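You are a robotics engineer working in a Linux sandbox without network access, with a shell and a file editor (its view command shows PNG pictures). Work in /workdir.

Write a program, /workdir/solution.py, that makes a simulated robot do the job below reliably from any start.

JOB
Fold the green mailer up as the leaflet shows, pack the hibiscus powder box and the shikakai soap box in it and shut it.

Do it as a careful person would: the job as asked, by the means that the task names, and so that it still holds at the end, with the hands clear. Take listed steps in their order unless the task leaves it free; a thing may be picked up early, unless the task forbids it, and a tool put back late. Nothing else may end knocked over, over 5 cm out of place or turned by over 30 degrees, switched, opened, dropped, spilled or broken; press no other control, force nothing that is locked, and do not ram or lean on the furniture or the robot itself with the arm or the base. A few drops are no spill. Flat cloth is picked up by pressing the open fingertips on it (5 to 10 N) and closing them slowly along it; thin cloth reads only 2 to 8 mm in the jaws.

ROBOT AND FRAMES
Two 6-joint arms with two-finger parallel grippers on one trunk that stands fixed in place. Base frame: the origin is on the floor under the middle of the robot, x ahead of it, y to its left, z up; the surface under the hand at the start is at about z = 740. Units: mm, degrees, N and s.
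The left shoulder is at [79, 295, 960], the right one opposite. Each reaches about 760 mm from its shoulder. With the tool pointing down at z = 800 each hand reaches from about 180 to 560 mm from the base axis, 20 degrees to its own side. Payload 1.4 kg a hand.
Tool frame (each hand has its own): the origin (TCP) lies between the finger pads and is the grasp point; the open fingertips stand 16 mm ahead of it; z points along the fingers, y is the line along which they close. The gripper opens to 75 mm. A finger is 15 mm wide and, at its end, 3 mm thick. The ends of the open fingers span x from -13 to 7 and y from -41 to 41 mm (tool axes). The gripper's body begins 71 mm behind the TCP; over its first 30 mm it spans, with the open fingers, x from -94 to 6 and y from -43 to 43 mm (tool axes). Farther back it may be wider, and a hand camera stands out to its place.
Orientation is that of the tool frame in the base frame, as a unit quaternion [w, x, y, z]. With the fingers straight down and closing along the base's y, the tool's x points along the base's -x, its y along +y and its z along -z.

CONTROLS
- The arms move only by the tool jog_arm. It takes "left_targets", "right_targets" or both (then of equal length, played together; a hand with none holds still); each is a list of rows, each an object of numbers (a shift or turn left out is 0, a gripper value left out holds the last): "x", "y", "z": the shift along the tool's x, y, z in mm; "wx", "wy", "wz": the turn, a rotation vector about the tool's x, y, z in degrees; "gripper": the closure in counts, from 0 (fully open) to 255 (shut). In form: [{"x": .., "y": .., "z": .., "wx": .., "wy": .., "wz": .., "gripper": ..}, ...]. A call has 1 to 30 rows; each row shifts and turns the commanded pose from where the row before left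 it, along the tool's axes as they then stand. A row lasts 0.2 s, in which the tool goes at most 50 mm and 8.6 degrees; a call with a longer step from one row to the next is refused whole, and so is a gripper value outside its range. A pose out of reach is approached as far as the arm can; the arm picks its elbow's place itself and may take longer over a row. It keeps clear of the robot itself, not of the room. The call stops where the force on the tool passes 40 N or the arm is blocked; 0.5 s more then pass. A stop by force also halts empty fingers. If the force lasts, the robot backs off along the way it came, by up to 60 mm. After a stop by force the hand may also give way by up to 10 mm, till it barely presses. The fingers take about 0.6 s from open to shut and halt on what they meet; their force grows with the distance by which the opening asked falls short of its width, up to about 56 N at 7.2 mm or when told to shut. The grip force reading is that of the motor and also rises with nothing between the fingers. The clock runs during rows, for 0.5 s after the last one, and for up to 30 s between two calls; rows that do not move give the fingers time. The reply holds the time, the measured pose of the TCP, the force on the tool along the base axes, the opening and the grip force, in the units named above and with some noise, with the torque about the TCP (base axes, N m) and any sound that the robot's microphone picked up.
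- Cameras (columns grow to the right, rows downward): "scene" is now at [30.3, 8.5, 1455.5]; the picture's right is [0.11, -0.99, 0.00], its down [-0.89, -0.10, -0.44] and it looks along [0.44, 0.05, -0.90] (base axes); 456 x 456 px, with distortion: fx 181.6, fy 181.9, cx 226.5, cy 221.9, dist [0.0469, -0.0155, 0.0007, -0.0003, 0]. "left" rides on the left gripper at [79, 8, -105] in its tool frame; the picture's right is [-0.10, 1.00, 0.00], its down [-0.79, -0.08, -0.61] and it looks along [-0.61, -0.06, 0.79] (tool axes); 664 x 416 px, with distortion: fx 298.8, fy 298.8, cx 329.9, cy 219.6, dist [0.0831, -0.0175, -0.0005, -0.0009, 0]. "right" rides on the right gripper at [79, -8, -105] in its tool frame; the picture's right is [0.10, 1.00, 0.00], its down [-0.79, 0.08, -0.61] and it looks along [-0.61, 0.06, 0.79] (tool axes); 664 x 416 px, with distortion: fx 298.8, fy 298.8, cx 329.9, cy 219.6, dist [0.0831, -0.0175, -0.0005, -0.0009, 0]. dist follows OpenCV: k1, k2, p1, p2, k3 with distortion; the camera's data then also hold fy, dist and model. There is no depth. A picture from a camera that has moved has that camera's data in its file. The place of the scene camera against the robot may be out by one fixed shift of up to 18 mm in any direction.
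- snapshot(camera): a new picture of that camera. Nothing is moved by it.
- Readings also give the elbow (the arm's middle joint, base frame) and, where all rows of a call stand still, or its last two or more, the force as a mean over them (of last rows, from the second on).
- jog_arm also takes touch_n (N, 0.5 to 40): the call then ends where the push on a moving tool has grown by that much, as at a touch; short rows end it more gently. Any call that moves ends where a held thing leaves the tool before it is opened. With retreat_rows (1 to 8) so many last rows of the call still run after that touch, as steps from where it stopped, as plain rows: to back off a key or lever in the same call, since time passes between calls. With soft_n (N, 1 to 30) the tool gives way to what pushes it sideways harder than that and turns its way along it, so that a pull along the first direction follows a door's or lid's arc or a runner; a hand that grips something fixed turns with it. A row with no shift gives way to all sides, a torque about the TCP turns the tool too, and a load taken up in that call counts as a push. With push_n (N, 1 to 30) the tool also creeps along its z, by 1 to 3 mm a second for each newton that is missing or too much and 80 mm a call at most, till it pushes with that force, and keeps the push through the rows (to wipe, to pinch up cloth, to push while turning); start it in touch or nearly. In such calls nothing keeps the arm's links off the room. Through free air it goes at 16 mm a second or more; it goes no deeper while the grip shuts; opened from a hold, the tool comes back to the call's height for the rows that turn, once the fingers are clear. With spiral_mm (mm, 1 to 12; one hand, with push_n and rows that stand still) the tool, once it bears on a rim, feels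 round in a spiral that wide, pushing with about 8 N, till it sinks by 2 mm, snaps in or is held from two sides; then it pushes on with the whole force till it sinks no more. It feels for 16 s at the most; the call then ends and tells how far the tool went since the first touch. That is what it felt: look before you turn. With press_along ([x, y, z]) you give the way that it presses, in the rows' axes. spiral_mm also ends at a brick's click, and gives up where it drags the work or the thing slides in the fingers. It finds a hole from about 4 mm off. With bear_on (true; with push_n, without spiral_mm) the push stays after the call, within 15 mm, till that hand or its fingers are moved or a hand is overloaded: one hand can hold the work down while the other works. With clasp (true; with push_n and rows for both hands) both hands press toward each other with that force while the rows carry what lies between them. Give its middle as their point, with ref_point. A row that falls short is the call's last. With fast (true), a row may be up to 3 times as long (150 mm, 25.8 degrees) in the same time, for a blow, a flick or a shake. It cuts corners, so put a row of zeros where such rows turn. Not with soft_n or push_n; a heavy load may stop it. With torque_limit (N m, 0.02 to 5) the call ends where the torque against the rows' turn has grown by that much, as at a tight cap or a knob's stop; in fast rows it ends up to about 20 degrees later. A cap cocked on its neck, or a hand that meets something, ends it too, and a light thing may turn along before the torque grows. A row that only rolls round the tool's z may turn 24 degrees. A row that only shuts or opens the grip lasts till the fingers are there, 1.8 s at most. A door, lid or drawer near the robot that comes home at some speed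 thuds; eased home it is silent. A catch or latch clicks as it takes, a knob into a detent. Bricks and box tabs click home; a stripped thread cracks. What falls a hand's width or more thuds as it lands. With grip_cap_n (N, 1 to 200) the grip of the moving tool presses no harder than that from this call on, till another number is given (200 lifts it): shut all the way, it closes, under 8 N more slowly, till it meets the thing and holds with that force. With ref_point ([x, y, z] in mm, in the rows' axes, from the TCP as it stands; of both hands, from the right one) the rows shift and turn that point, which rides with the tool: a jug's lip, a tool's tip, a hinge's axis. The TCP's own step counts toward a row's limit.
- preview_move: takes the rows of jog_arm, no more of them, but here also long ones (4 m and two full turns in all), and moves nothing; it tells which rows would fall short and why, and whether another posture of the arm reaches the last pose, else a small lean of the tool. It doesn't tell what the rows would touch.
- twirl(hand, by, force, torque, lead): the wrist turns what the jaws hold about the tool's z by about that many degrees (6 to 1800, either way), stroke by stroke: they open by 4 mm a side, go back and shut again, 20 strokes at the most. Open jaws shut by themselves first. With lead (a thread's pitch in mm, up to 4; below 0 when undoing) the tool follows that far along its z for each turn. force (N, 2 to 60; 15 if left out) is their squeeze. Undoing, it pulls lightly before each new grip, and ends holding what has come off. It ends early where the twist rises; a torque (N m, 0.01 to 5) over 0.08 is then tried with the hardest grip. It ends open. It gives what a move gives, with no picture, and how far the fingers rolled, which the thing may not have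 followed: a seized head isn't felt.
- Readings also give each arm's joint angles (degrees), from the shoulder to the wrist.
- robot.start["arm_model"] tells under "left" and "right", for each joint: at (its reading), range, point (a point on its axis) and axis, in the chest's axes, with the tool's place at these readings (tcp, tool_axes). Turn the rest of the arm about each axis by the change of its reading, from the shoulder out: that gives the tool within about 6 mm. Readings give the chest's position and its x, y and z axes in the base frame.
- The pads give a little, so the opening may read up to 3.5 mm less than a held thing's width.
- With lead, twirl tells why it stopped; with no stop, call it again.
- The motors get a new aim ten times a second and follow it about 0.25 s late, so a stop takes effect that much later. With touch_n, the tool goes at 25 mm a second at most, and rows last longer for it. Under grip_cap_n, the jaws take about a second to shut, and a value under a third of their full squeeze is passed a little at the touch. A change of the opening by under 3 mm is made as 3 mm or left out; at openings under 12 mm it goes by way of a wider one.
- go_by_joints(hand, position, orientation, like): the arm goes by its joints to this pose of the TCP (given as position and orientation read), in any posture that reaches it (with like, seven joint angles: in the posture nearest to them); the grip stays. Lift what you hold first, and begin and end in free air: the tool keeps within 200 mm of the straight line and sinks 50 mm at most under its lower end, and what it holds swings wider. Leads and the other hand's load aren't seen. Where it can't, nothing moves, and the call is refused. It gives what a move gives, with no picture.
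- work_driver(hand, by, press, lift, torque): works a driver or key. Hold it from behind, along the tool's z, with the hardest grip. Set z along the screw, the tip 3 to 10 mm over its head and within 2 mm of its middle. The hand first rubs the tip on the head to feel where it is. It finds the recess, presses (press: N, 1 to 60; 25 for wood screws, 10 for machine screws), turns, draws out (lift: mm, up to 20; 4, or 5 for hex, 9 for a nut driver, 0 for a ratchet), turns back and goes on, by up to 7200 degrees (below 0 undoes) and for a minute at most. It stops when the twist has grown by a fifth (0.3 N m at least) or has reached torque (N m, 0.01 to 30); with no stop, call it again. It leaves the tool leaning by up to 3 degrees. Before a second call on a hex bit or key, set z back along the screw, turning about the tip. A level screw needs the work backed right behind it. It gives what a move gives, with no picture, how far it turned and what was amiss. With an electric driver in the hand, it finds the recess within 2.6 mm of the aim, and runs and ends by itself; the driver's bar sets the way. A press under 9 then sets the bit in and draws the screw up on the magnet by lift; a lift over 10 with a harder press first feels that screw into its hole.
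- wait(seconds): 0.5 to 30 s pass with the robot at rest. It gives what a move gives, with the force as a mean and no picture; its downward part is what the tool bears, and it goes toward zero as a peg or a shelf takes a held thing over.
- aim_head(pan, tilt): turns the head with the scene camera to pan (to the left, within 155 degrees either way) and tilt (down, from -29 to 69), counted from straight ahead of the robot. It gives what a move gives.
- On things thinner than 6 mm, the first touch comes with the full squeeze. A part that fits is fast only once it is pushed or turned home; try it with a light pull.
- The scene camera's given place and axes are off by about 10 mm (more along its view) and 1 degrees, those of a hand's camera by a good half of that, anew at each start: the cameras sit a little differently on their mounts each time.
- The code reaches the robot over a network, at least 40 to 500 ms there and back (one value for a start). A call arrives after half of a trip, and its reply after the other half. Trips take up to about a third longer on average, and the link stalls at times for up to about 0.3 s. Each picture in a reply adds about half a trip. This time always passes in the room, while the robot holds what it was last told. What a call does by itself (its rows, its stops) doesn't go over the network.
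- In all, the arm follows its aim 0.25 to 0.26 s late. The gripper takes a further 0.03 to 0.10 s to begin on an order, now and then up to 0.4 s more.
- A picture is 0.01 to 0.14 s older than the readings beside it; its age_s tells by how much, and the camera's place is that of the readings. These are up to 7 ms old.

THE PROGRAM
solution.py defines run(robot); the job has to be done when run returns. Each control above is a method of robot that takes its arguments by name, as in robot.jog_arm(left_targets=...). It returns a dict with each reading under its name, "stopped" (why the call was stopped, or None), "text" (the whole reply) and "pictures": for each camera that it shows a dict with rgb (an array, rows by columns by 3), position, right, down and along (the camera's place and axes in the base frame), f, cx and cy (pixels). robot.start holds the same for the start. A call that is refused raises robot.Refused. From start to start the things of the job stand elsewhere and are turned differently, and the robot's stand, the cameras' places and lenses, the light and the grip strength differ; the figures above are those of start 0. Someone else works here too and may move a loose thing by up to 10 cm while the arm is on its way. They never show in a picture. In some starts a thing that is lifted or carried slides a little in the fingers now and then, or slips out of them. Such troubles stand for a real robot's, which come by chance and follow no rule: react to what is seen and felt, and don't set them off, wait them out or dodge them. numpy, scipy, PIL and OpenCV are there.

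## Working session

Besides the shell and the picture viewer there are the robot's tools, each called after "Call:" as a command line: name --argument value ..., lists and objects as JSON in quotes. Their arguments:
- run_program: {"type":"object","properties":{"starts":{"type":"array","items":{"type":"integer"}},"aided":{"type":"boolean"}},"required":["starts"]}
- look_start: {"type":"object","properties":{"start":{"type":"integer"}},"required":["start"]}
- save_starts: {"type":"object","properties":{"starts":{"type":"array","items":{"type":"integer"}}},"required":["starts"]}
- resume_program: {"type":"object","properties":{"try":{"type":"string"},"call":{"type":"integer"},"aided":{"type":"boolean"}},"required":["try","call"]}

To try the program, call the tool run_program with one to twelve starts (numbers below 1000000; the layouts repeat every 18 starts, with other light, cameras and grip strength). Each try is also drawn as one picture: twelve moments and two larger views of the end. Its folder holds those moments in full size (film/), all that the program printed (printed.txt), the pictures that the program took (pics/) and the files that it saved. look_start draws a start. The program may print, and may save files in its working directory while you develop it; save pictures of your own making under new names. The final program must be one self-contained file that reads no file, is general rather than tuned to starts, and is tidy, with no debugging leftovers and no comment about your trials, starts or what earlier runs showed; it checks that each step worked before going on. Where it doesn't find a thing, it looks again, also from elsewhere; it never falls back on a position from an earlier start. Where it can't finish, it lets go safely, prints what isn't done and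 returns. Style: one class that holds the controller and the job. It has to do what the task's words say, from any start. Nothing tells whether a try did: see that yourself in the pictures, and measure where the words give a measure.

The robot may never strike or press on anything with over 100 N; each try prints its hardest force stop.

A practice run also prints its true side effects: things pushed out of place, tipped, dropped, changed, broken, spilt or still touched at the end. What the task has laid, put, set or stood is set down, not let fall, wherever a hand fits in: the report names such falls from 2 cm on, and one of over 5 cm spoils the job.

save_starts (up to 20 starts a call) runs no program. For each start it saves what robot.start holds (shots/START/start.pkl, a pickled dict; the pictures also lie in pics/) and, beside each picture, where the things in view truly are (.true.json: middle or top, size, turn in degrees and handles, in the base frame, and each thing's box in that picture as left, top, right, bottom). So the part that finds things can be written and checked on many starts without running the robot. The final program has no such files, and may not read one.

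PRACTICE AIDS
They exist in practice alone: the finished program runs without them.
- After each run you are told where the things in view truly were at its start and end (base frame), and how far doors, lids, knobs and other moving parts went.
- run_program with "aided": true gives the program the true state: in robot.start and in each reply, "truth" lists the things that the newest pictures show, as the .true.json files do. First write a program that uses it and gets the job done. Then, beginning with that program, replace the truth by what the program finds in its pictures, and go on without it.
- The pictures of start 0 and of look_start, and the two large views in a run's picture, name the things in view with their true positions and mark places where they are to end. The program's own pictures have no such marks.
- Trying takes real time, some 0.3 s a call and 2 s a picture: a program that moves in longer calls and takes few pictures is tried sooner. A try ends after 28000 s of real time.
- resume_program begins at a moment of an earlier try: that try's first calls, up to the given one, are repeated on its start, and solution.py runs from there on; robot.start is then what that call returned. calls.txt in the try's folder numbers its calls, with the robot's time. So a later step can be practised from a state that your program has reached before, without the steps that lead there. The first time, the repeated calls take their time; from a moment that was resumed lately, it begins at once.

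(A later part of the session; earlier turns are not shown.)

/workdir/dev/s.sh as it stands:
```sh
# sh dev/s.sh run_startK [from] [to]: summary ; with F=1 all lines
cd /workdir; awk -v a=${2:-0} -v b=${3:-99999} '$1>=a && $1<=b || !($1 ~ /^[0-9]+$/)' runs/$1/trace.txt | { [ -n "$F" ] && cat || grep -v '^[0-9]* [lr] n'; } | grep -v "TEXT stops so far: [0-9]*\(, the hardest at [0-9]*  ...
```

```bash
cd /workdir; cat src/e_placing.py | head -c 29000
```

```text
    # ------------------------------------------------------------------- where to work from

    def rehearse(self, variant, angles=None):
        """The moments that an action would pass, thinned out, and the folds that it would leave."""
        state = dict(vars(self))
        self.goal, self.jaws, self.holding, self.clicked = dict(self.goal), dict(self.jaws), set(), set()
        self.flip, self.worker, self.angles, self.script = *variant[:2], angles or self.angles, []
        variant.action()
        moments, angles = self.script, self.angles
        vars(self).update(state)
        script, last = [], {}
        for moment in moments:
            before = last.get(moment.hand)
            if (before is None or before.tcp is None or moment.tcp is None or norm(moment.tcp - before.tcp) > 15
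                    or abs(moment.tool - before.tool).max() > 0.1 or norm(moment.force - before.force) > 5):
                script.append(moment)
                last[moment.hand] = moment
        return script, angles

    def card_leeway(self, angles, poses):
        """How far the mailer stays from what stands about and from tipping off the table."""
        if poses.size > 6000:
            return np.concatenate([self.card_leeway(angles, part) for part in np.array_split(poses, 2)])
        points = placed(card_samples(angles), poses)
        gap = np.min([on_map(self.room.things, points), cuboid_gap(points, TRUNK[:1]),
                      norm(points[..., :2]) - PEDESTAL], (0, -1))
        weight = placed(face_points(angles).mean(0)[None], poses)[..., 0, :]
        return np.minimum(gap + 5, on_map(self.room.support, weight) - 50) / 2

    def leeway(self, script, poses, rigid=ARM_BALLS):
        """What a script has to spare with the mailer at each pose; rigid balls must miss the card."""
        moves = [moment for moment in script if moment.tcp is not None]
        (yaw, centre), alive = on_table(poses), np.arange(len(poses))
        for moment in moves[::5] + moves[2::5]:
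            alive = alive[inverse(moment.hand, centre[alive] + yaw[alive] @ moment.tcp,
                                  yaw[alive] @ moment.tool)[1] > HOPELESS]
        spare, arms = np.full(len(poses), HOPELESS), {}
        spare[alive] = AMPLE
        for moment in script:
            if moment.tcp is None:
                arms.pop(moment.hand, None)
                continue
            q, margin, command = self.postures(moment, poses[alive])
            turn, origin = yaw[alive], centre[alive]
            chain = forward(moment.hand, q)._replace(tcp=origin + turn @ moment.tcp, tool=turn @ moment.tool)
            balls = arms[moment.hand] = arm_balls(chain, moment.opening)
            own, card = (balls[:, :rigid] - origin[:, None]) @ turn, panel_cuboids(panel_frames(moment.angles))
            gaps = [self.room_gap(balls, RADII) - 5, (cuboid_gap(balls, TRUNK) - RADII).min(1) - 3,
                    (np.minimum(cuboid_gap(own, card), own[..., 2]) - RADII[:rigid]).min(1) + 4]
            if len(arms) == 2:
                gaps += [arm_gap(arms[hand], arms[OTHER[hand]]) - 8 for hand in SIDE]
            else:
                gaps.append((cuboid_gap(balls, RESTING_HAND[OTHER[moment.hand]]) - RADII).min(1) - 12)
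            if moment.place[2] < 13 or moment.force[2] < -8:
                gaps.append(on_map(self.room.support, origin + turn @ moment.place) - 10)
            least = np.min([spare[alive], margin, joint_margin(command) + 5, *np.array(gaps) / 2], 0)
            spare[alive], keep = np.maximum(least, HOPELESS), least > HOPELESS
            alive, arms = alive[keep], {hand: balls[keep] for hand, balls in arms.items()}
        return spare

    def discomfort(self, script, poses):
        """The cost of doing a script with the mailer at each pose."""
        spare = self.leeway(script, poses.reshape(-1, 3)).reshape(poses.shape[:-1])
        alive = spare > HOPELESS
        for moment in [moment for moment in script if moment.tcp is not None][::12]:
            spare[alive] = np.minimum(spare[alive], self.card_leeway(moment.angles, poses[alive]))
        return np.where(spare > HOPELESS, 40 * (AMPLE - spare) + 60 * np.maximum(3 - spare, 0), 1e4)

    def tolls(self, staying):
        """The cost of taking the mailer one step through each of POSES; staying names boxes that are not to move."""
        toll = 4 + 15 * np.maximum(6 - self.card_leeway(self.angles, POSES), 0) + 30 * nearness(POSES, self.snags)
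        card, (yaw, centre) = depth_inside(discs(card_samples(self.angles), 20)), on_table(POSES)
        for name in set(self.boxes) - self.packed:
            corners = (box_corners(name, self.boxes[name]) - centre[..., None, :]) @ yaw
            toll += (120 if name in staying else 6) * (on_map(card, corners).max(-1) > -5)
        toll[[0, -1]] = toll[:, [0, -1]] = 1e3
        return toll

    def course(self, cost, toll):
        """The cost still to come from each of POSES, and the cheapest chain of poses from here.

        As the mailer is not placed exactly, it ends where the poses round about are cheap too.
        """
        steps = np.mgrid[-1:2, -1:2, -1:2].transpose(1, 2, 3, 0)
        about = uniform_filter(np.minimum(cost, 1000), 3, mode='wrap')
        to_come = cost = cost + 0.3 * (about - about.min())
        for _ in range(70):
            to_come = np.minimum(cost, grey_erosion(to_come, structure=-3 * norm(steps), mode='wrap') + toll)
        cell = np.int32(np.round((self.pose - POSES[0, 0, 0]) / POSE_STEP))
        cells = [np.r_[np.clip(cell[:2], 1, np.array(cost.shape[:2]) - 2), cell[2]]]
        while len(cells) < 80:
            here, around = tuple(cells[-1] % cost.shape), cells[-1] + steps.reshape(-1, 3)
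            if to_come[here] >= cost[here]:
                break
            cells.append(around[np.argmin(to_come[tuple((around % cost.shape).T)] + 3 * norm(steps).ravel())])
        return to_come, np.array([self.pose, *POSES[0, 0, 0] + np.array(cells)[1:] * POSE_STEP])

    def zone(self, script, pose, path=()):
        """Map of the distance into where the card or the hands' low parts pass at a box's height."""
        points = [placed(card_samples(self.angles), step) for step in path]
        moves = [moment for moment in script if moment.tcp is not None]
        points += [placed(card_samples(moment.angles), pose) for moment in moves[::12]]
        radii = [np.full(len(part), 14) for part in points]
        for moment in moves:
            points.append(self.balls(moment.hand, self.postures(moment, pose)[0], moment.opening))
            radii.append(RADII + 8)
        points, radii = np.concatenate(points), np.concatenate(radii)
        low = points[:, 2] - radii < TABLE + 28
        return depth_inside(cv2.morphologyEx(np.uint8(discs(points[low], radii[low])), cv2.MORPH_CLOSE, np.ones((9, 9))) > 0)

    def crowding(self, script, poses, discomfort):
        """The cost of boxes lying where a script needs room, with the mailer at each pose."""
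        sample = poses.reshape(-1, 3)[np.argmin(discomfort)]
        zone, cost = self.zone(script, sample), 0
        for name in set(self.boxes) - self.packed:
            turn = sample[2] - poses[..., 2]
            seen = turned(spin(Z, turn), self.boxes[name] - poses * [1, 1, 0]) + sample * [1, 1, 0] + turn[..., None] * Z
            cost += (500 if name in self.stuck else 50) * np.clip(intrusion(zone, name, seen) / 25 + 0.4, 0, 1)
        return cost

    def foresee(self, stages):
        """Notes where the stages will probably need room, so that boxes are put out of their way."""
        angles, pose, poses = self.angles, self.pose, POSES[::2, ::2, ::2].reshape(-1, 3)
        for stage in stages:
            scripts, ends = zip(*(self.rehearse(variant, angles) for variant in stage.variants))
            cost = np.array([self.discomfort(script, poses) for script in scripts]) + 0.3 * pose_gap(poses, pose)
            variant, best = np.unravel_index(np.argmin(cost), cost.shape)
            angles, pose = ends[variant], poses[best]
            self.later_zones[stage.title] = self.zone(scripts[variant], pose)

    def prepare(self, stage):
        """Moves the mailer, and boxes that are in the way, till a stage can be done; says how."""
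        self.spot_boxes(self.view('scene'))
        for name in sorted(set(BOXES) - self.packed - set(self.boxes)):
            self.locate_box(name)
        scripts = [self.rehearse(variant)[0] for variant in stage.variants]
        fields, movable, self.stuck = None, self.angles['lid'] < 45, set()

        def discomforts(poses):
            return [self.discomfort(script, poses) + 120 * nearness(poses, self.failed_at) for script in scripts]

        def costs(poses, discomforts):
            return [discomfort + self.crowding(script, poses, discomfort)
                    + (self.blocking(variant.box, [variant.worker], poses) if variant.box else 0)
                    for script, variant, discomfort in zip(scripts, stage.variants, discomforts)]

        for attempt in range(20):
            here = np.ravel(costs(self.pose[None], discomforts(self.pose[None])))
            slack, path = 160 + 15 * attempt, [self.pose]
            if movable and min(here) > slack:
                fields, toll = fields or discomforts(POSES), self.tolls(self.stuck)
                there = costs(POSES, fields)
                to_come, path = self.course(np.min(there, 0), toll)
            if len(path) == 1 or min(here) < at_poses(to_come, path[:1])[0] + slack:
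                self.require(min(here) < 1e4, 'there is no room to work')
                if not self.clear_boxes(self.zone(scripts[np.argmin(here)], self.pose)):
                    return stage.variants[np.argmin(here)]
                continue
            best = np.argmin([at_poses(field, path[-1:])[0] for field in there])
            if self.clear_boxes(self.zone(scripts[best], path[-1], path)):
                continue
            if self.angles['front'] > 60 and self.carry(path):
                self.look()
            else:
                movable = self.drag(to_come, toll)
        raise Setback('the mailer could not be brought into place')

    # ------------------------------------------------------------------------ moving the mailer

    def front_grip(self, x, tool, height, angle=89, force=0, opening=None):
        """Fingers on either face of the standing front wall."""
        return Way(on_card('front', {'front': angle}, x, -56.5 - height + CARD / 2), spin(X, 90 - angle) @ tool,
                   -force * Z, opening=opening)

    def take_front(self, hand, x, tool):
        grip = partial(self.front_grip, x, tool, angle=self.angles['front'])
        self.approach(hand, grip(110, opening=32), grip(76))
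        self.move(hand, grip(36), step=10)
        self.pinch(hand, self.front_grip(x, tool, 36)._replace(folds={'front': 89}))

    def let_go(self, hand):
        way = self.goal[hand]._replace(force=0 * Z, folds={})
        self.move(hand, way, way, way._replace(opening=30), way, way, way._replace(place=way.place + 78 * Z), step=20)

    def carry(self, path):
        """Slides the mailer along as much of a path as one grip on its front wall allows."""
        self.flip, options = 1, []
        for hand in SIDE:
            for toward, lean, x in product((0, 180), (0, 20, 38, -20), (28, -28)):
                tool = leaning(lean, toward)
                reach, hold = ([self.moment(hand, self.front_grip(x, tool, height))] for height in (110, 36))
                spare = np.minimum.accumulate(np.minimum(self.leeway(reach, path, BULKY_BALLS),
                                                         self.leeway(hold, path, BULKY_BALLS)))
                steps = np.sum(spare > 2)
                merit = (steps > 1) * (steps + 0.2 * spare[steps - 1] - 0.01 * abs(lean) + self.whim())
                options.append((merit, steps, hand, x, tool))
        _, steps, hand, x, tool = max(options, key=lambda option: option[0])
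        if steps < 2:
            return False
        self.rest(OTHER[hand])
        self.take_front(hand, x, tool)
        way, rows = self.front_grip(x, tool, 38), []
        for self.pose in np.r_[path[:1], (path[:steps - 2] + path[1:steps - 1] + path[2:steps]) / 3, [path[steps - 1]]]:
            rows += self.rows_to(hand, rows[-1] if rows else self.aim[hand], way, 14, 3.5)
        self.play(hand, rows)
        self.check_card(hand)
        self.let_go(hand)
        return True

    def plan_drag(self, to_come, toll):
        """The fingertip's pulls on the flat card, best first, each judged with the best one after it."""
        pulls = np.concatenate([length * np.stack(cos_sin(np.arange(0, 360, 22.5)), 1)
                                for length in (20, 45, 80, 130, 200)])
        folded = norm(np.array([on_card(list(PANELS)[panel_at(grab)], self.angles, *grab) for grab in GRABS])
                      - np.c_[GRABS, 0 * GRABS[:, 0]]) > 8
        grabs, pulls = np.repeat(GRABS[~folded], len(pulls), 0), np.tile(pulls, (np.sum(~folded), 1))

        def pulled(poses):
            ends, start = dragged(poses, grabs, pulls)
            tips = np.array([start, start + pulls])
            reach = np.min([norm(tips - base[:2]).max(0) for base in ARM_BASE.values()], 0)
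            able = (reach < 540) & np.all((tips[..., 0] > 250) & (on_map(self.room.support, tips) > 25), 0)
            fare = (at_poses(toll, ends) + at_poses(toll, (poses + ends) / 2)) * norm(pulls) / 80
            return ends, np.where(able, 12 + fare, np.inf)

        ends, fare = pulled(self.pose[None])
        able = np.nonzero(np.isfinite(fare))[0]
        further, second_fare = pulled(ends[able, None])
        stopping, going_on = at_poses(to_come, ends[able]), (at_poses(to_come, further) + second_fare).min(1)
        order = able[np.argsort(fare[able] + np.minimum(stopping, going_on) + 0.3 * stopping)]
        return zip(grabs[order], pulls[order], ends[order])

    def finger_pull(self, start, pull, height, swerves=(0,)):
        """A hand and its lean for drawing a fingertip from start (base frame), and the ways of it."""
        self.flip, options = 1, []
        for hand, lean, swerve, roll in product(SIDE, (0, 18, 36, 55), swerves, (0, 70, -70)):
            tool = leaning(lean, heading(start + pull / 2 - ARM_BASE[hand][:2]) + swerve) @ spin(Z, roll)
            ways = [Way(*self.from_base(np.r_[at, TABLE + height + up], tool), opening=0)
                    for at, up in ((start, 55), (start, 0), (start + pull, 0), (start + pull, 55))]
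            spare = self.leeway([self.moment(hand, way) for way in ways], self.pose[None], BULKY_BALLS)[0]
            merit = spare - 0.06 * lean - 0.01 * (abs(roll) + abs(swerve))
            if merit > 1 - min(len(self.failed_at), 3):
                options.append((merit + self.whim(), hand, ways))
        return max(options, key=lambda option: option[0])[1:] if options else None

    def pull(self, hand, ways, force):
        hover, start, end, _ = ways
        self.approach(hand, hover, start._replace(place=start.place + 9 * Z))
        self.move(hand, start._replace(place=start.place - 6 * Z), start._replace(force=-force * Z), step=10)
        self.move(hand, end._replace(force=force * (0.55 * unit(end.place - start.place) - Z)), step=14)
        self.lift_off(hand, 55)
        self.rest(*SIDE)

    def drag(self, to_come, toll):
        """Draws the flat mailer some way with a fingertip, and says whether that can be done."""
        for grab, pull, end in islice(self.plan_drag(to_come, toll), 40):
            plan = self.finger_pull(placed(np.r_[grab, 0][None], self.pose)[0, :2], pull, CARD / 2)
            if plan:
                if not self.clear_boxes(self.zone([], end, np.linspace(self.pose, end, 8))):
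                    self.pull(*plan, 6)
                    start, self.pose = self.pose, (self.pose + 3 * end) / 4
                    self.glance()
                    if pose_gap(self.pose, start) < 0.2 * pose_gap(end, start):
                        self.snags.append((start + end) / 2)
                return True
        return False

    # ------------------------------------------------------------------------- moving the boxes

    def box_way(self, pose, lean, height, opening=None):
        """Fingers across a box at a pose of the base frame."""
        return Way(*self.from_base(np.r_[pose[:2], TABLE + height], leaning(lean, pose[2])), point=PAD_CENTRE,
                   opening=opening)

    def box_postures(self, hand, poses, lean):
        """Joint readings, and their margins, on a box at each pose and above it."""
        tools = leaning(lean, poses[:, 2])
        return [readings_for(hand, self.errors[hand], on_table(poses)[1] + height * Z - tools @ PAD_CENTRE, tools)
                for height in (11, 75)]

    def box_leeway(self, hand, name, poses, lean, without=()):
        """What the hand has to spare on a box at each pose; with without=None, only within its reach."""
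        spare = np.full(len(poses), AMPLE)
        for q, margin in self.box_postures(hand, poses, lean):
            spare = np.minimum(spare, margin)
            if without is not None:
                spare = np.minimum(spare, self.clearance(hand, q, FULL_OPENING, (name, 'table', *without)) / 2 + 3)
        return spare

    def box_grips(self, name, hands, leans, without=()):
        """The ways to take a box, best first: hand, lean and the box's pose as that grip has it."""
        poses = self.boxes[name] + [[0, 0, 0], [0, 0, 180]]
        grips = [(spare - 0.05 * abs(lean) + self.whim(), hand, lean, pose) for hand, lean in product(hands, leans)
                 for spare, pose in zip(self.box_leeway(hand, name, poses, lean, without), poses)
                 if spare > 2.5 - min(len(self.failed_at), 3)]
        return [grip[1:] for grip in sorted(grips, key=lambda grip: -grip[0])]

    def blocking(self, name, packers, poses):
        """The cost of the mailer's standing, at each pose, between the arms and a box.

        A box that no packer can take as it lies costs more, as it has to be moved first.
        """
        direct = self.box_grips(name, packers, [PACKING_LEAN], ['mailer'])
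        place = self.boxes[name][:2]
        grips = direct or self.box_grips(name, SIDE, BOX_LEANS, ['mailer'])[:2] or [
            (hand, PACKING_LEAN, np.r_[place, heading(place - ARM_BASE[hand][:2])]) for hand in SIDE]
        (yaw, centre), card, gaps = on_table(poses), panel_cuboids(panel_frames(self.angles)), []
        for hand, lean, pose in grips:
            q = np.concatenate([q for q, _ in self.box_postures(hand, pose[None], lean)])
            balls = self.balls(hand, q, FULL_OPENING)[:, :BULKY_BALLS:2].reshape(-1, 3)
            gap = cuboid_gap((balls - centre[..., None, :]) @ yaw, card) - np.tile(RADII[:BULKY_BALLS:2], 2)
            gaps.append(gap.min(-1))
        return 12 * np.maximum(45 - np.max(gaps, 0), 0) + (0 if direct else 200)

    def slide_aside(self, cost):
        """Takes the mailer to where a cost is lower, round the boxes, and says whether it did."""
        if self.angles['front'] < 60 or not self.carry(self.course(cost, self.tolls(BOXES))[1]):
            return False
        self.look()
        return True

    def has_box(self, hand, name):
        return abs(self.reading[hand + '_opening'] - BOXES[name][1] + 1) < 6

    def pick(self, hand, name, pose, lean):
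        """Takes a box after a last look at it; gives the pose that it had."""
        self.fly(hand, self.box_way(pose, lean, 80, FULL_OPENING))
        found = find_box(self.view(hand), name, self.on_the_table)
        if found and found[1] < 2.5:
            change = found[0] - pose
            change[2] = wrap(2 * change[2]) / 2
            self.boxes[name], pose = found[0], pose + change
            self.require(norm(change) < 20, f'the {name} was moved')
        else:
            self.spot_boxes(self.view('scene'))
            self.require(norm(self.boxes[name][:2] - pose[:2]) < 15, f'the {name} was moved')
        at = partial(self.box_way, pose, lean)
        self.move(hand, at(36))
        self.settle(hand)
        self.move(hand, at(11), step=10)
        self.settle(hand, 5, 2)
        self.require(self.reached(hand)[2] < 18, f'the fingers came down on the {name}')
        self.grip(hand, 0, rows=7, cap=18)
        self.require(self.has_box(hand, name), f'the {name} is not in the jaws')
        tool = leaning(lean, pose[2])
        self.load[hand] = (box_corners(name, pose) - on_table(pose)[1] - 11 * Z) @ tool + PAD_CENTRE
        del self.boxes[name]
        self.move(hand, at(60), step=15)
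        return pose

    def set_down(self, hand, name, at, *slide):
        """Lowers a box from 35 mm and lets go; at gives the way for a height, slide what comes between."""
        self.move(hand, at(35), step=12)
        self.settle(hand, 1.5, 2)
        self.require(self.has_box(hand, name), f'the {name} slipped out')
        self.move(hand, at(8), *slide, step=6)
        self.move(hand, self.goal[hand]._replace(force=0 * Z, opening=BOXES[name][1] + 7),
                  *[self.goal[hand]._replace(force=0 * Z)] * 2, at(14), at(65), step=15)
        self.load[hand] = None

    def put(self, hand, name, pose, lean):
        at = partial(self.box_way, pose, lean)
        self.fly(hand, at(60))
        self.set_down(hand, name, at)
        self.boxes[name] = pose

    def transfer(self, name, grip, deliver):
        """Picks a box and delivers it; if that fails with the box in hand, it is put back."""
        self.flip, (hand, lean, pose) = 1, grip
        pose = self.pick(hand, name, pose, lean)
        try:
            deliver()
        except Setback:
            if self.load[hand] is not None and self.has_box(hand, name):
                self.put(hand, name, pose, lean)
            raise
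        self.rest(hand)

    def parking_places(self, name, zone):
        """Poses for a box outside a zone, and the cost of each."""
        spots = MAP_POINTS[::4, ::4].reshape(-1, 3)
        card = depth_inside(discs(self.card_points(), 14))
        free = (on_map(self.room.support, spots) > 55) & (on_map(self.room.things, spots) > 65) & (
            on_map(card, spots) < -65)
        for other in set(self.boxes) - self.packed - {name}:
            free &= norm(spots[:, :2] - self.boxes[other][:2]) > 115
        poses = np.array([(x, y, yaw) for x, y, _ in spots[free] for yaw in range(-180, 180, 20)])
        cost = 20 * np.maximum(intrusion(zone, name, poses) + 20, 0) + 0.05 * norm(poses[:, :2] - self.boxes[name][:2])
        for later in self.later_zones.values():
            cost += np.clip(intrusion(later, name, poses) + 45, 0, 40)
        return poses, cost

    def packing_cost(self, name, poses, packers, without):
        """How hard it would be to take a box for packing from each pose."""
        spare = np.max([self.box_leeway(hand, name, poses + [0, 0, turn], PACKING_LEAN, without)
                        for hand in packers or SIDE for turn in (0, 180)], 0)
        return (40 if packers else 6) * np.clip(10 - spare, 0, 14)

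    def park(self, name, zone, packers=()):
        """Puts a box out of a zone, where it can be taken for packing (by one of the packers).

        It counts as stuck if no place is much farther out of the zone.
        """
        self.locate_box(name)
        self.rest(*SIDE)
        poses, cost = self.parking_places(name, zone)
        rough_cost, options = cost + self.packing_cost(name, poses, packers, None), []
        for hand, lean, pose in self.box_grips(name, SIDE, BOX_LEANS)[:5]:
            order = np.argsort(rough_cost + 10 * (AMPLE - self.box_leeway(hand, name, poses, lean, None)))
            best = np.r_[order[:100], order[100:800:7]]
            spare = self.box_leeway(hand, name, poses[best], lean)
            total = cost[best] + 15 * (AMPLE - spare) + self.packing_cost(name, poses[best], packers,
                                                                          () if packers else ('mailer',))
            total[spare < 7 - len(self.failed_at)] = np.inf
            options.append((total.min() + 10 * len(options), (hand, lean, pose), poses[best[np.argmin(total)]]))
        total, grip, target = min(options, key=lambda option: option[0], default=(np.inf, None, None))
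        if np.isfinite(total):
            if packers or intrusion(zone, name, target) < intrusion(zone, name, self.boxes[name]) - 12:
                return self.transfer(name, grip, partial(self.put, grip[0], name, target, grip[1]))
        elif packers or not options:
            blocked = self.blocking(name, (), self.pose) > 300
            if blocked and self.slide_aside(self.blocking(name, (), POSES)) or self.draw_box(name):
                return
        self.require(not packers, f'the {name} cannot be reached')
        self.stuck.add(name)

    def draw_box(self, name):
        """Draws a box that cannot be gripped to where it can, with a fingertip on its top; says whether it did."""
        start = self.boxes[name]
        pulls = np.concatenate([length * np.stack([*cos_sin(np.arange(0, 360, 15)), np.zeros(24)], 1)
                                for length in (30, 60, 90, 130)])
        ends, passed = start + pulls, start + pulls * np.array([0.5, 1])[:, None, None]
        others = [box_corners(other, pose) for other, pose in self.boxes.items() if other not in {name, *self.packed}]
        in_the_way = np.maximum(depth_inside(discs(np.concatenate([self.card_points(), *others]), 22)), -self.room.things)
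        room = np.minimum(on_map(self.room.support, ends) - 45, -intrusion(in_the_way, name, passed).max(0))
        spare = np.max([self.box_leeway(hand, name, ends + [0, 0, turn], lean)
                        for hand, lean, turn in product(SIDE, BOX_LEANS, (0, 180))], 0)
        merit = np.minimum(spare, 10) + np.minimum(room, 0) - 0.02 * norm(pulls)
        for end in ends[np.argsort(-merit)[:12]]:
            plan = self.finger_pull(start[:2], (end - start)[:2], BOXES[name][2] - 1, (0, 30, -30))
            if plan:
                self.pull(*plan, 5)
                self.boxes[name] = end
                return True
        return False

    def clear_boxes(self, zone):
        """Parks a box that lies in a zone, or notes that it is stuck; says whether there was one."""
        for name in sorted(set(self.boxes) - self.packed - self.stuck):
            if intrusion(zone, name, self.boxes[name]) > -4:
                self.park(name, zone)
                return True
        return False
```

```bash
cd /workdir; cat src/c_control.py | head -c 29500
```

```text
# ---------------------------------------------------------------------------------- control

# A waypoint in the mailer's frame: the tool's point (tool frame) is to be at place and to put force
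# and torque (N mm) on what it touches; opening sets the jaws; folds is how the card then stands.
Way = namedtuple('Way', 'place tool force point opening torque folds',
                 defaults=(np.zeros(3), TIP, None, np.zeros(3), {}))
# The same without the mirror, as a rehearsal notes it; without a tcp the hand goes to rest.
Moment = namedtuple('Moment', 'hand tcp tool place force torque opening angles', defaults=[None] * 7)
Variant = namedtuple('Variant', 'flip worker action box', defaults=[None])
Stage = namedtuple('Stage', 'title done folds variants')

REST = np.array([5, -24, 110, 78, 90, 0.0])                # joint angles of an arm that is drawn in
RESTING_HAND = {hand: [(chain.tool, chain.tcp + chain.tool @ centre, np.array(half)) for centre, half in (
    ((-35, 0, -22), (42, 20, 38)), ((4, 0, -130), (102, 46, 70)))]
    for hand, chain in ((hand, forward(hand, REST)) for hand in SIDE)}
TALLEST_THING = TABLE + 280
WALL_FITTINGS = 22                                        # frames and sills may stand out of a wall so far
POSE_STEP = np.array([20, 20, 7.5])
POSES = np.mgrid[220:641:20, -360:281:20, -180:180:7.5].transpose(1, 2, 3, 0)
AMPLE, HOPELESS = 14.0, -6.0                              # leeway, in degrees or in steps of 2 mm
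GRABS = np.array([(194, 0), (-194, 0), (105, 186), (-105, 186), (0, 257), (0, 30),
                  (116, 88), (-116, 88), (116, -88), (-116, -88)], float)
PAD_CENTRE = np.array([0, 0, 10.0])
PACKING_LEAN, BOX_LEANS = 31, (0, 16, 31, 45, -16)
LID_HINGE = np.array([0, 57, 64.4])
NOWHERE = np.full(MAP_POINTS.shape[:2], -100.0)          # an empty zone
EAR_IN, STANDING, TUCKED = 81, 80, 66                     # degrees of an ear, a side and the lid
ATTEMPTS = 8
SIDE_SHAPES = [(90, 82, 98)] + [(outer, top, inner) for outer in range(4, 70, 8)
                                for top, inner in ((0, 12), (15, 25), (28, 48), (39, 70), (50, 65))]


class Setback(Exception):
    """A step did not go as it should."""


def at_poses(field, poses):
    """Interpolates a field that is given on POSES."""
    index = (poses - POSES[0, 0, 0]) / POSE_STEP
    index[..., :2] = np.clip(index[..., :2], 0, np.array(field.shape[:2]) - 1)
    return map_coordinates(field, np.moveaxis(index, -1, 0), order=1, mode='grid-wrap')


def pose_gap(poses, other):
    """How far poses are from another one; a degree counts as 2.5 mm."""
    return np.hypot(norm((poses - other)[..., :2]), 2.5 * wrap((poses - other)[..., 2]))


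def nearness(poses, others):
    return sum(np.exp(-np.square(pose_gap(poses, other) / 35)) for other in others)


def intrusion(zone, name, poses):
    """How far a box at each pose reaches into a zone."""
    outline = np.array([(x, y, 0) for x, y in product((-0.5, 0, 0.5), repeat=2)]) * BOXES[name]
    return on_map(zone, placed(outline, poses)).max(-1)


def dragged(poses, grabs, pulls):
    """Where the flat blank gets to when a fingertip on it at grabs is drawn by pulls (base frame)."""
    def rotated(yaw, v):
        c, s = cos_sin(yaw)
        return np.stack([c * v[..., 0] - s * v[..., 1], s * v[..., 0] + c * v[..., 1]], -1)

    yaw, lever = poses[..., 2], grabs - [0, 65]
    for _ in range(5):
        arm = rotated(yaw, lever)
        moment = arm[..., 0] * pulls[..., 1] - arm[..., 1] * pulls[..., 0]
        yaw = yaw + np.degrees(0.138 * moment / (17000 + norm(lever)**2))
    finger = poses[..., :2] + rotated(poses[..., 2], grabs)
    return np.concatenate([finger + 0.9 * pulls - rotated(yaw, grabs), yaw[..., None]], -1), finger


def blend(a, b, share):
    return a @ from_vector(share * to_vector(a.T @ b))


def heading(direction):
    return np.degrees(np.arctan2(direction[1], direction[0]))


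def leaning(lean, toward=0):
    """Fingers down, but pointing lean degrees toward a heading; the camera trails."""
    return spin(Z, toward) @ spin(Y, -lean) @ DOWN


def along_side(angle, lean):
    """Fingers pointing inward along a side wall that stands at an angle, leaning toward the lid."""
    return spin(Y, 90 - angle) @ leaning(lean, 90)


def low_corner(tool, y=0):
    """The lower corner of a fingertip that is y from the middle, in the tool frame."""
    return TIP + [-5.5 * np.sign(round(tool[2, 0], 2)), y, 0]


def astride(name, angles, at, azimuth, tilt=0, off=0, **more):
    """Fingers on either face of a panel, come in from an azimuth of the flat blank."""
    out = spin(Z, azimuth) @ X
    across = np.cross(out, Z)
    tool = panel_frames(angles)[name][0] @ spin(across, tilt) @ pointing(-out, across)
    return Way(on_card(name, angles, *at, off), tool, folds=angles, **more)


def side_angles(outer, top, inner):
    return {'outerR': outer, 'topR': top, 'innerR': inner}


def sided(action, flip):
    """An action on one side of the mailer, done by the hand of that side."""
    return Variant(flip, 'right' if flip > 0 else 'left', action)


class MailerJob:
    """Drives the robot through the job.

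    Steps are written for the mailer's right side, with one hand as the worker and the other as its
    helper; flip = -1 mirrors them. While script is a list they are only rehearsed into it.
    """

    def __init__(self, robot):
        self.robot, self.reading = robot, robot.start
        self.random = np.random.default_rng(0)
        self.errors = {hand: ERROR_MEAN for hand in SIDE}
        self.aim = {hand: self.measured(hand) for hand in SIDE}
        self.bias = {hand: np.zeros(3) for hand in SIDE}
        self.jaws = {hand: FULL_OPENING for hand in SIDE}
        self.goal = {}
        self.holding = set()
        self.loose_grip = False                           # the jaws only wedge the card, so they may seem empty
        self.load = {hand: None for hand in SIDE}
        self.clicks = 0
        self.flip, self.worker, self.script = 1, 'right', None
        self.pose, self.angles = None, {name: 0.0 for name in FOLDS}
        self.moving, self.clicked = (), set()
        self.boxes, self.packed, self.stuck = {}, set(), set()
        self.failed_at, self.snags = [], []               # poses of the mailer where a stage or a pull failed
        self.room, self.scene_camera, self.wood, self.later_zones = None, None, {}, {}

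    # ------------------------------------------------------------------------ readings, frames

    def call(self, control, **arguments):
        try:
            self.reading = getattr(self.robot, control)(**arguments)
        except self.robot.Refused as refusal:
            raise Setback(f'{control} was refused: {refusal}') from None
        self.clicks += sum(line.count('click') for line in self.reading['text'].splitlines()
                           if line.startswith('heard'))
        short = max((float(amount) for amounts in re.findall(r'short by ([\d.]+) mm and ([\d.]+)', self.reading['text'])
                     for amount in amounts), default=0)
        if self.reading['stopped'] or short > 5:
            self.aim.update({hand: self.measured(hand) for hand in SIDE
                             if self.reading['stopped'] or hand + '_targets' in arguments})
            raise Setback(self.reading['stopped'] or 'a move fell short')

    def measured(self, hand):
        w, x, y, z = self.reading[hand + '_orientation']
        return np.array(self.reading[hand + '_position'], float), Rotation.from_quat([x, y, z, w]).as_matrix()

    def joints(self, hand):
        return inverse(hand, *self.measured(hand))[0]

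    def opening(self, hand, rehearsed):
        return self.reading[hand + '_opening'] if self.script is None else rehearsed

    def require(self, condition, trouble):
        if self.script is None and not condition:
            raise Setback(trouble)

    def whim(self):
        """A random merit that grows with a stage's failures, so that a bad choice is not made again and again."""
        return 2 * len(self.failed_at) * self.random.random()

    @property
    def helper(self):
        return OTHER[self.worker]

    def mirrored(self, angles):
        """Folds as the steps see them, and back."""
        swap = {'R': 'L', 'L': 'R'} if self.flip < 0 else {}
        return {name[:-1] + swap.get(name[-1], name[-1]): angle for name, angle in angles.items()}

    def fold(self, name):
        return self.mirrored(self.angles)[name]

    def expect(self, folds):
        self.angles = {**self.angles, **self.mirrored(folds)}

    def moment(self, hand, way):
        across = np.array([self.flip, 1, 1])
        return Moment(hand, (way.place - way.tool @ way.point) * across,
                      way.tool * across[:, None] * [1, self.flip, 1], way.place * across,
                      way.force * across, way.torque * across * self.flip, self.jaws[hand], self.angles)

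    def from_base(self, place, tool):
        """A place and an orientation of the base frame as the steps see them."""
        yaw, centre = on_table(self.pose)
        across = np.array([self.flip, 1, 1])
        return (place - centre) @ yaw * across, yaw.T @ tool * across[:, None] * [1, self.flip, 1]

    def reached(self, hand):
        """Where the working point of the hand's last waypoint really is."""
        if self.script is not None:
            return self.goal[hand].place
        tcp, tool = self.from_base(*true_pose(hand, self.errors[hand], self.joints(hand)))
        return tcp + tool @ self.goal[hand].point

    # --------------------------------------------------------------------------------- moving

    def postures(self, moment, poses):
        """Joint readings for a moment, their margin, and the command that also gives its force.

        The joints are springs, so a force is a deflection.
        """
        yaw, centre = on_table(poses)
        q, margin = readings_for(moment.hand, self.errors[moment.hand], centre + yaw @ moment.tcp,
                                 yaw @ moment.tool)
        chain = forward(moment.hand, q)
        load = joint_torques(chain, chain.tcp + yaw @ (moment.place - moment.tcp), yaw @ moment.force,
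                             yaw @ moment.torque)
        return q, margin, q + np.degrees(load / STIFFNESS)

    def joints_for(self, hand, way):
        _, margin, command = self.postures(self.moment(hand, way), self.pose)
        self.require(margin > HOPELESS, 'a pose is out of reach')
        return np.clip(command, LIMITS[:, 0] + 1, LIMITS[:, 1] - 1)

    def note(self, hand, way):
        self.goal[hand] = way
        self.expect(way.folds)
        if way.opening is not None:
            self.jaws[hand] = float(np.clip(way.opening, 0, FULL_OPENING))
            if way.opening > 12:
                self.holding.discard(hand)
        if self.script is not None:
            self.script.append(self.moment(hand, way))

    def play(self, hand, rows, cap=None):
        """Sends rows of (TCP, orientation, opening or None), given as the readings would be."""
        options, targets, aims, sources = {} if cap is None else {'grip_cap_n': cap}, [], [self.aim[hand]], []
        for source, (tcp, tool, opening) in enumerate(rows):
            shift, turn = tcp - aims[-1][0], to_vector(aims[-1][1].T @ tool)
            count = int(max(norm(shift) / 48, norm(turn) / 8.4)) + 1
            for _ in range(count):
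                last_tcp, last_tool = aims[-1]
                step = np.r_[shift @ last_tool, turn] / count
                targets.append(dict(zip(('x', 'y', 'z', 'wx', 'wy', 'wz'), step.tolist())))
                if opening is not None:
                    targets[-1]['gripper'] = round(255 * (1 - opening / FULL_OPENING))
                aims.append((last_tcp + shift / count, last_tool @ from_vector(turn / count)))
                sources.append(source)
        for first in range(0, len(targets), 30):
            try:
                self.call('jog_arm', **{hand + '_targets': targets[first:first + 30]}, **options)
            except Setback as setback:
                lost = re.search(r'row (\d+).*held thing', str(setback))
                if not (lost and self.loose_grip):
                    raise
                return self.play(hand, rows[sources[first + int(lost[1]) - 1]:], cap)
            self.aim[hand] = aims[min(first + 30, len(targets))]

    def rows_to(self, hand, start, way, step, turn):
        chain = forward(hand, self.joints_for(hand, way))
        shift = chain.tcp + self.bias[hand] - start[0]
        count = max(1, int(np.ceil(max(norm(shift) / step, norm(to_vector(start[1].T @ chain.tool)) / turn))))
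        opening = None if way.opening is None else self.jaws[hand]
        return [(start[0] + shift * share, blend(start[1], chain.tool, share), opening)
                for share in np.arange(1, count + 1) / count]

    def move(self, hand, *ways, step=30, turn=8, cap=None):
        """Straight through waypoints, at most step (mm) and turn (degrees) a row."""
        rows = []
        for way in ways:
            self.note(hand, way)
            if self.script is None:
                rows += self.rows_to(hand, rows[-1] if rows else self.aim[hand], way, step, turn)
        self.play(hand, rows, cap)

    def grip(self, hand, opening, rows=3, cap=200):
        self.move(hand, *[self.goal[hand]._replace(opening=opening)] * rows, cap=cap)

    def settle(self, hand, tolerance=0.8, tries=3):
        """In free air: takes out what friction and weight leave between command and hand."""
        for _ in range(tries):
            miss = self.goal[hand].place - self.reached(hand)
            if norm(miss) < tolerance:
                break
            self.require(norm(miss) < 35, 'the hand is held up by something')
            self.bias[hand] = self.bias[hand] + 0.9 * spin(Z, self.pose[2]) @ (miss * [self.flip, 1, 1])
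            self.move(hand, self.goal[hand])

    def dwell(self, seconds):
        if self.script is None:
            for left in range(seconds, 0, -30):
                self.call('wait', seconds=min(left, 30))

    def balls(self, hand, q, opening):
        tcp, tool = true_pose(hand, self.errors[hand], q)
        return arm_balls(forward(hand, q)._replace(tcp=tcp, tool=tool), opening)

    def room_gap(self, balls, radii):
        things = np.hypot(np.maximum(on_map(self.room.things, balls), 0), np.maximum(balls[..., 2] - TALLEST_THING, 0))
        walls = on_map(self.room.bounds, balls) - np.interp(balls[..., 2] - TABLE, [60, 140], [0, WALL_FITTINGS])
        return (np.minimum(things, walls) - radii).min(-1)

    def clearance(self, hand, q, opening, without=()):
        """The room that an arm and its load have at joint readings q (one a row).

        without may name boxes, the 'mailer' and the 'table'.
        """
        balls, radii = self.balls(hand, q, opening), RADII
        if self.load[hand] is not None:
            tcp, tool = true_pose(hand, self.errors[hand], q)
            balls = np.concatenate([balls, tcp[:, None] + self.load[hand] @ np.swapaxes(tool, 1, 2)], 1)
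            radii = np.r_[RADII, np.full(len(self.load[hand]), 10)]
        solids = [(spin(Z, pose[2]), np.r_[pose[:2], TABLE + BOXES[name][2] / 2], BOXES[name] / 2)
                  for name, pose in self.boxes.items() if name not in {*without, *self.packed}]
        if 'mailer' not in without:
            solids += panel_cuboids(placed_frames(self.pose, self.angles))
        other = self.balls(OTHER[hand], self.joints(OTHER[hand]), self.jaws[OTHER[hand]])
        gap = cuboid_gap(balls, solids + TRUNK)
        gap = np.minimum(gap, (cdist(balls.reshape(-1, 3), other) - RADII).min(1).reshape(gap.shape) - 15)
        if 'table' not in without:
            gap = np.minimum(gap, balls[..., 2] - TABLE)
        return np.minimum((gap - radii).min(1), self.room_gap(balls, radii))

    def detours(self, hand, ends):
        """Postures to fly by: the ends drawn back, raised and set upright, and some high ones."""
        tcps, tools = [], []
        for q in ends:
            chain = forward(hand, q)
            upright = np.degrees(np.arccos(np.clip(-chain.tool[2, 2], -1, 1))) * unit(np.cross(chain.tool[:, 2], -Z))
            inward = unit((ARM_BASE[hand] - chain.tcp) * [1, 1, 0])
            for back, up, near, share in ((45, 0, 0, 0), (100, 0, 0, 0), (0, 50, 0, 0), (0, 120, 0, 0),
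                                          (40, 70, 0, 0.3), (0, 130, 50, 0.5), (0, 60, 70, 0),
                                          (0, 200, 30, 0.5), (0, 200, 110, 0.8)):
                tcps.append(chain.tcp - back * chain.tool[:, 2] + up * Z + near * inward)
                tools.append(from_vector(share * upright) @ chain.tool)
        q, margin = inverse(hand, np.array(tcps), np.array(tools))
        spread = self.random.uniform([-20, -10, 70, 20, 60, -100], [60, 45, 130, 80, 120, 100], (24, 6))
        return np.r_[q[margin > 2], spread, [REST]]

    def route(self, hand, start, end, opening):
        """Joint readings along a path that keeps clear of everything, and the room at each."""
        nodes = np.r_[[start, end], self.detours(hand, (start, end))]
        gaps = self.clearance(hand, nodes, opening)
        keep = (gaps > min(15, *gaps[:2]) - 1) | (np.arange(len(nodes)) < 2)
        nodes, gaps = nodes[keep], gaps[keep]
        balls = self.balls(hand, nodes, opening)[:, ::3]
        length = np.maximum(norm(balls[:, None] - balls).max(-1), 2 * abs(nodes[:, None] - nodes).max(-1))
        cost, legs = length + 40, {}
        while True:
            before, path = dijkstra(cost, indices=0, return_predecessors=True)[1], [1]
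            while path[0] != 0:
                path.insert(0, before[path[0]])
            unseen = [leg for leg in zip(path, path[1:]) if leg not in legs]
            if not unseen:
                break
            for a, b in unseen:
                q = np.linspace(nodes[a], nodes[b], int(length[a, b] / 14) + 2)[1:]
                gap = self.clearance(hand, q, opening)
                away = norm(self.balls(hand, q, opening)[:, None, ::3] - balls[:2]).max(-1)
                wanted = np.minimum(32, (gaps[:2] - 3 + 0.25 * away).min(1))
                legs[a, b] = q, gap
                cost[a, b] += np.sum(np.square(np.maximum(wanted - gap, 0)) + 500 * (gap < min(3, *gaps[:2]) - 3))
        legs = [legs[leg] for leg in zip(path, path[1:])]
        least = min(3, *gaps[:2]) - 6 - 2 * min(len(self.failed_at), 3)
        self.require(min(gap.min() for _, gap in legs) > least, 'there is no free way for the arm')
        return legs

    def travel(self, hand, end, opening=None):
        """Flies to a posture, the slower the less room there is."""
        other = OTHER[hand]
        between = cdist(self.balls(hand, end, FULL_OPENING), self.balls(other, self.joints(other), FULL_OPENING))
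        if other not in self.holding and (between - RADII - RADII[:, None]).min() < 40:
            self.rest(other)
        start = inverse(hand, *self.aim[hand])[0]
        width = max(self.reading[hand + '_opening'], opening or 0)
        rows, last = [], self.aim[hand]
        for postures, gaps in self.route(hand, start, end, width):
            fine = np.linspace(start, postures[-1], 4 * len(postures) + 1)[1:]
            chain, start = forward(hand, fine), postures[-1]
            for i, (tcp, tool, gap) in enumerate(zip(chain.tcp, chain.tool, np.repeat(gaps, 4))):
                pace = np.clip(gap / 50, 0.4, 1)
                if i == len(fine) - 1 or norm(tcp - last[0]) > 40 * pace or norm(to_vector(last[1].T @ tool)) > 6.3 * pace + 0.4:
                    rows.append((tcp, tool, None))
                    last = tcp, tool
            if gaps[-1] < 60:
                rows.append(rows[-1])
        if opening is not None:
            rows[len(rows) // 3] = rows[len(rows) // 3][:2] + (opening,)
            self.jaws[hand] = opening
        self.bias[hand] = np.zeros(3)
        self.play(hand, rows, cap=200 if self.load[hand] is None else None)

    def fly(self, hand, way):
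        self.note(hand, way)
        if self.script is None:
            self.travel(hand, self.joints_for(hand, way), None if way.opening is None else self.jaws[hand])

    def rest(self, *hands):
        for hand in hands:
            if self.script is not None:
                self.script.append(Moment(hand))
            elif abs(inverse(hand, *self.aim[hand])[0] - REST).max() > 1:
                self.travel(hand, REST, 0)
                if not self.holding and norm(self.measured(hand)[0] - self.aim[hand][0]) > 6:
                    self.anchor(hand)

    def approach(self, hand, hover, *near):
        """Flies to hover, makes sure that the mailer is still there, and comes to rest nearer by."""
        self.fly(hand, hover)
        if self.script is None and not self.holding:
            self.require(not self.mailer_moved(), 'the mailer was moved')
        if near:
            self.move(hand, *near)
            self.settle(hand)

    def lift_off(self, hand, height):
        place, tool = self.reached(hand), self.goal[hand].tool
        self.move(hand, Way(place + 5 * Z, tool), Way(place + height * Z, tool))
        self.holding.discard(hand)

    def pinch(self, hand, way, cap=200):
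        self.move(hand, way._replace(opening=0), way, way, way, step=6, cap=cap)
        self.holding.add(hand)
        self.check_card(hand)

    def check_card(self, hand):
        self.require(1.0 < self.opening(hand, CARD) < 12, 'the card is not in the jaws')

    def withdraw(self, hand):
        """Lets go of whatever the hand has and draws it out, along its fingers if it can."""
        q = self.joints(hand)
        self.holding.discard(hand)
        tcp, tool = self.measured(hand)
        opening = self.reading[hand + '_opening']
        if self.load[hand] is None and (self.drawn_in(hand) or self.clearance(hand, q[None], opening)[0] > 15):
            return
        self.load[hand] = None
        self.jaws[hand] = min(max(opening + 12, 30), FULL_OPENING) if opening > 1 else 0
        rows = [(self.aim[hand][0] + (tcp - self.aim[hand][0]) * share, blend(self.aim[hand][1], tool, share), None)
                for share in (0.25, 0.5, 0.75, 1)] + [(tcp, tool, self.jaws[hand])] * 3
        directions = unit([-tool[:, 2], Z * 0.4 - tool[:, 2], Z - tool[:, 2], Z])
        postures, margin = inverse(hand, tcp + 60 * directions, np.array([tool] * 4))
        merit = np.minimum(self.clearance(hand, postures, self.jaws[hand]), 25) + 5 * np.minimum(margin, 0)
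        direction = directions[np.argmax(merit - 3 * np.arange(4))]
        self.play(hand, rows + [(tcp + direction * d, tool, None) for d in range(10, 61, 10)], cap=200)

    def recover(self):
        """Brings both hands clear and gives the arms a known command again."""
        self.loose_grip = False
        for attempt, hand in product(range(5), sorted(SIDE, key=lambda hand: hand in self.holding)):
            with suppress(Setback):
                if attempt < 3:
                    self.withdraw(hand)
                self.rest(hand)
        for hand in SIDE:
            with suppress(Setback):
                self.anchor(hand)

    def drawn_in(self, hand):
        return abs(self.joints(hand) - REST).max() < 20

    def anchor(self, hand):
        """Sets a resting arm's command outright, as rows are relative and one that fell short leaves it off."""
        if self.drawn_in(hand):
            chain = forward(hand, REST)
            self.call('go_by_joints', hand=hand, position=chain.tcp.tolist(),
                      orientation=np.roll(Rotation.from_matrix(chain.tool).as_quat(), 1).tolist())
            self.aim[hand] = chain.tcp, chain.tool
```

```bash
cd /workdir; W=170 sh dev/s.sh 110_start308 755 830 | head -120; cat dev/ed.py | head -30; cat dev/q.sh
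```

```text
764 LOOK 0.80 5s 461,-26,-68 mv3.4,-3.5,-0.3 f=89 b=90 oR=89 tR=82/79 iR=98/100 beR=90 feR=90 wR=93 oL=88 tL=82 iL=98 beL=90 feL=90 wL=93
764 > crease_flap tuck
778 LOOK 0.79 8s 461,-25,-68 mv2.7,-3.7,-0.4 f=90 b=89 tuck=42 oR=90 tR=82/79 iR=98/100 beR=90 feR=90 wR=92 oL=89 tL=82 iL=98 beL=90 feL=90 wL=94
784 LOOK 0.67 3s 460,-24,-68 mv0.9,-2.4,-0.2 f=89 b=89 tuck=123/43 oR=89 tR=82/79 iR=98/100 beR=90 feR=90 wR=92 [L] wL=95
784 > squeeze_flap tuck
def sub(p,a,b,n=1):
    p='/workdir/'+p; s=open(p).read(); assert s.count(a)>=1,('missing',p,a[:60]); assert n==0 or s.count(a)==n,('count',s.count(a),a[:60]); open(p,'w').write(s.replace(a,b))
def between(p,a,b,new):
    p='/workdir/'+p; s=open(p).read(); i=s.index(a); j=s.index(b,i+1) if b else len(s); open(p,'w').write(s[:i]+new+s[j:])
A,B,C,D,E,F=['src/'+n+'.py' for n in 'a_geometry b_vision c_control d_looking e_placing f_folding'.split()]; W='dev/devwrap.py'
cd /workdir; for d in runs/$1_start*; do r=$(basename $d); echo "== $r"; sh dev/s.sh $r | grep -E "SETBACK|TEXT|SAVE the|CRASH|Trace|END|> put|draw_box" | grep -v "TEXT stopped" | sed -e 's/SAVE the //; s/ is not.*//; s/ are not.*//; s/; the commanded.*//; s/ powder box//; s/ soap box//; s/(the readings.*//' | cut -c1-110 | tr '\n' ';'; echo; done
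```

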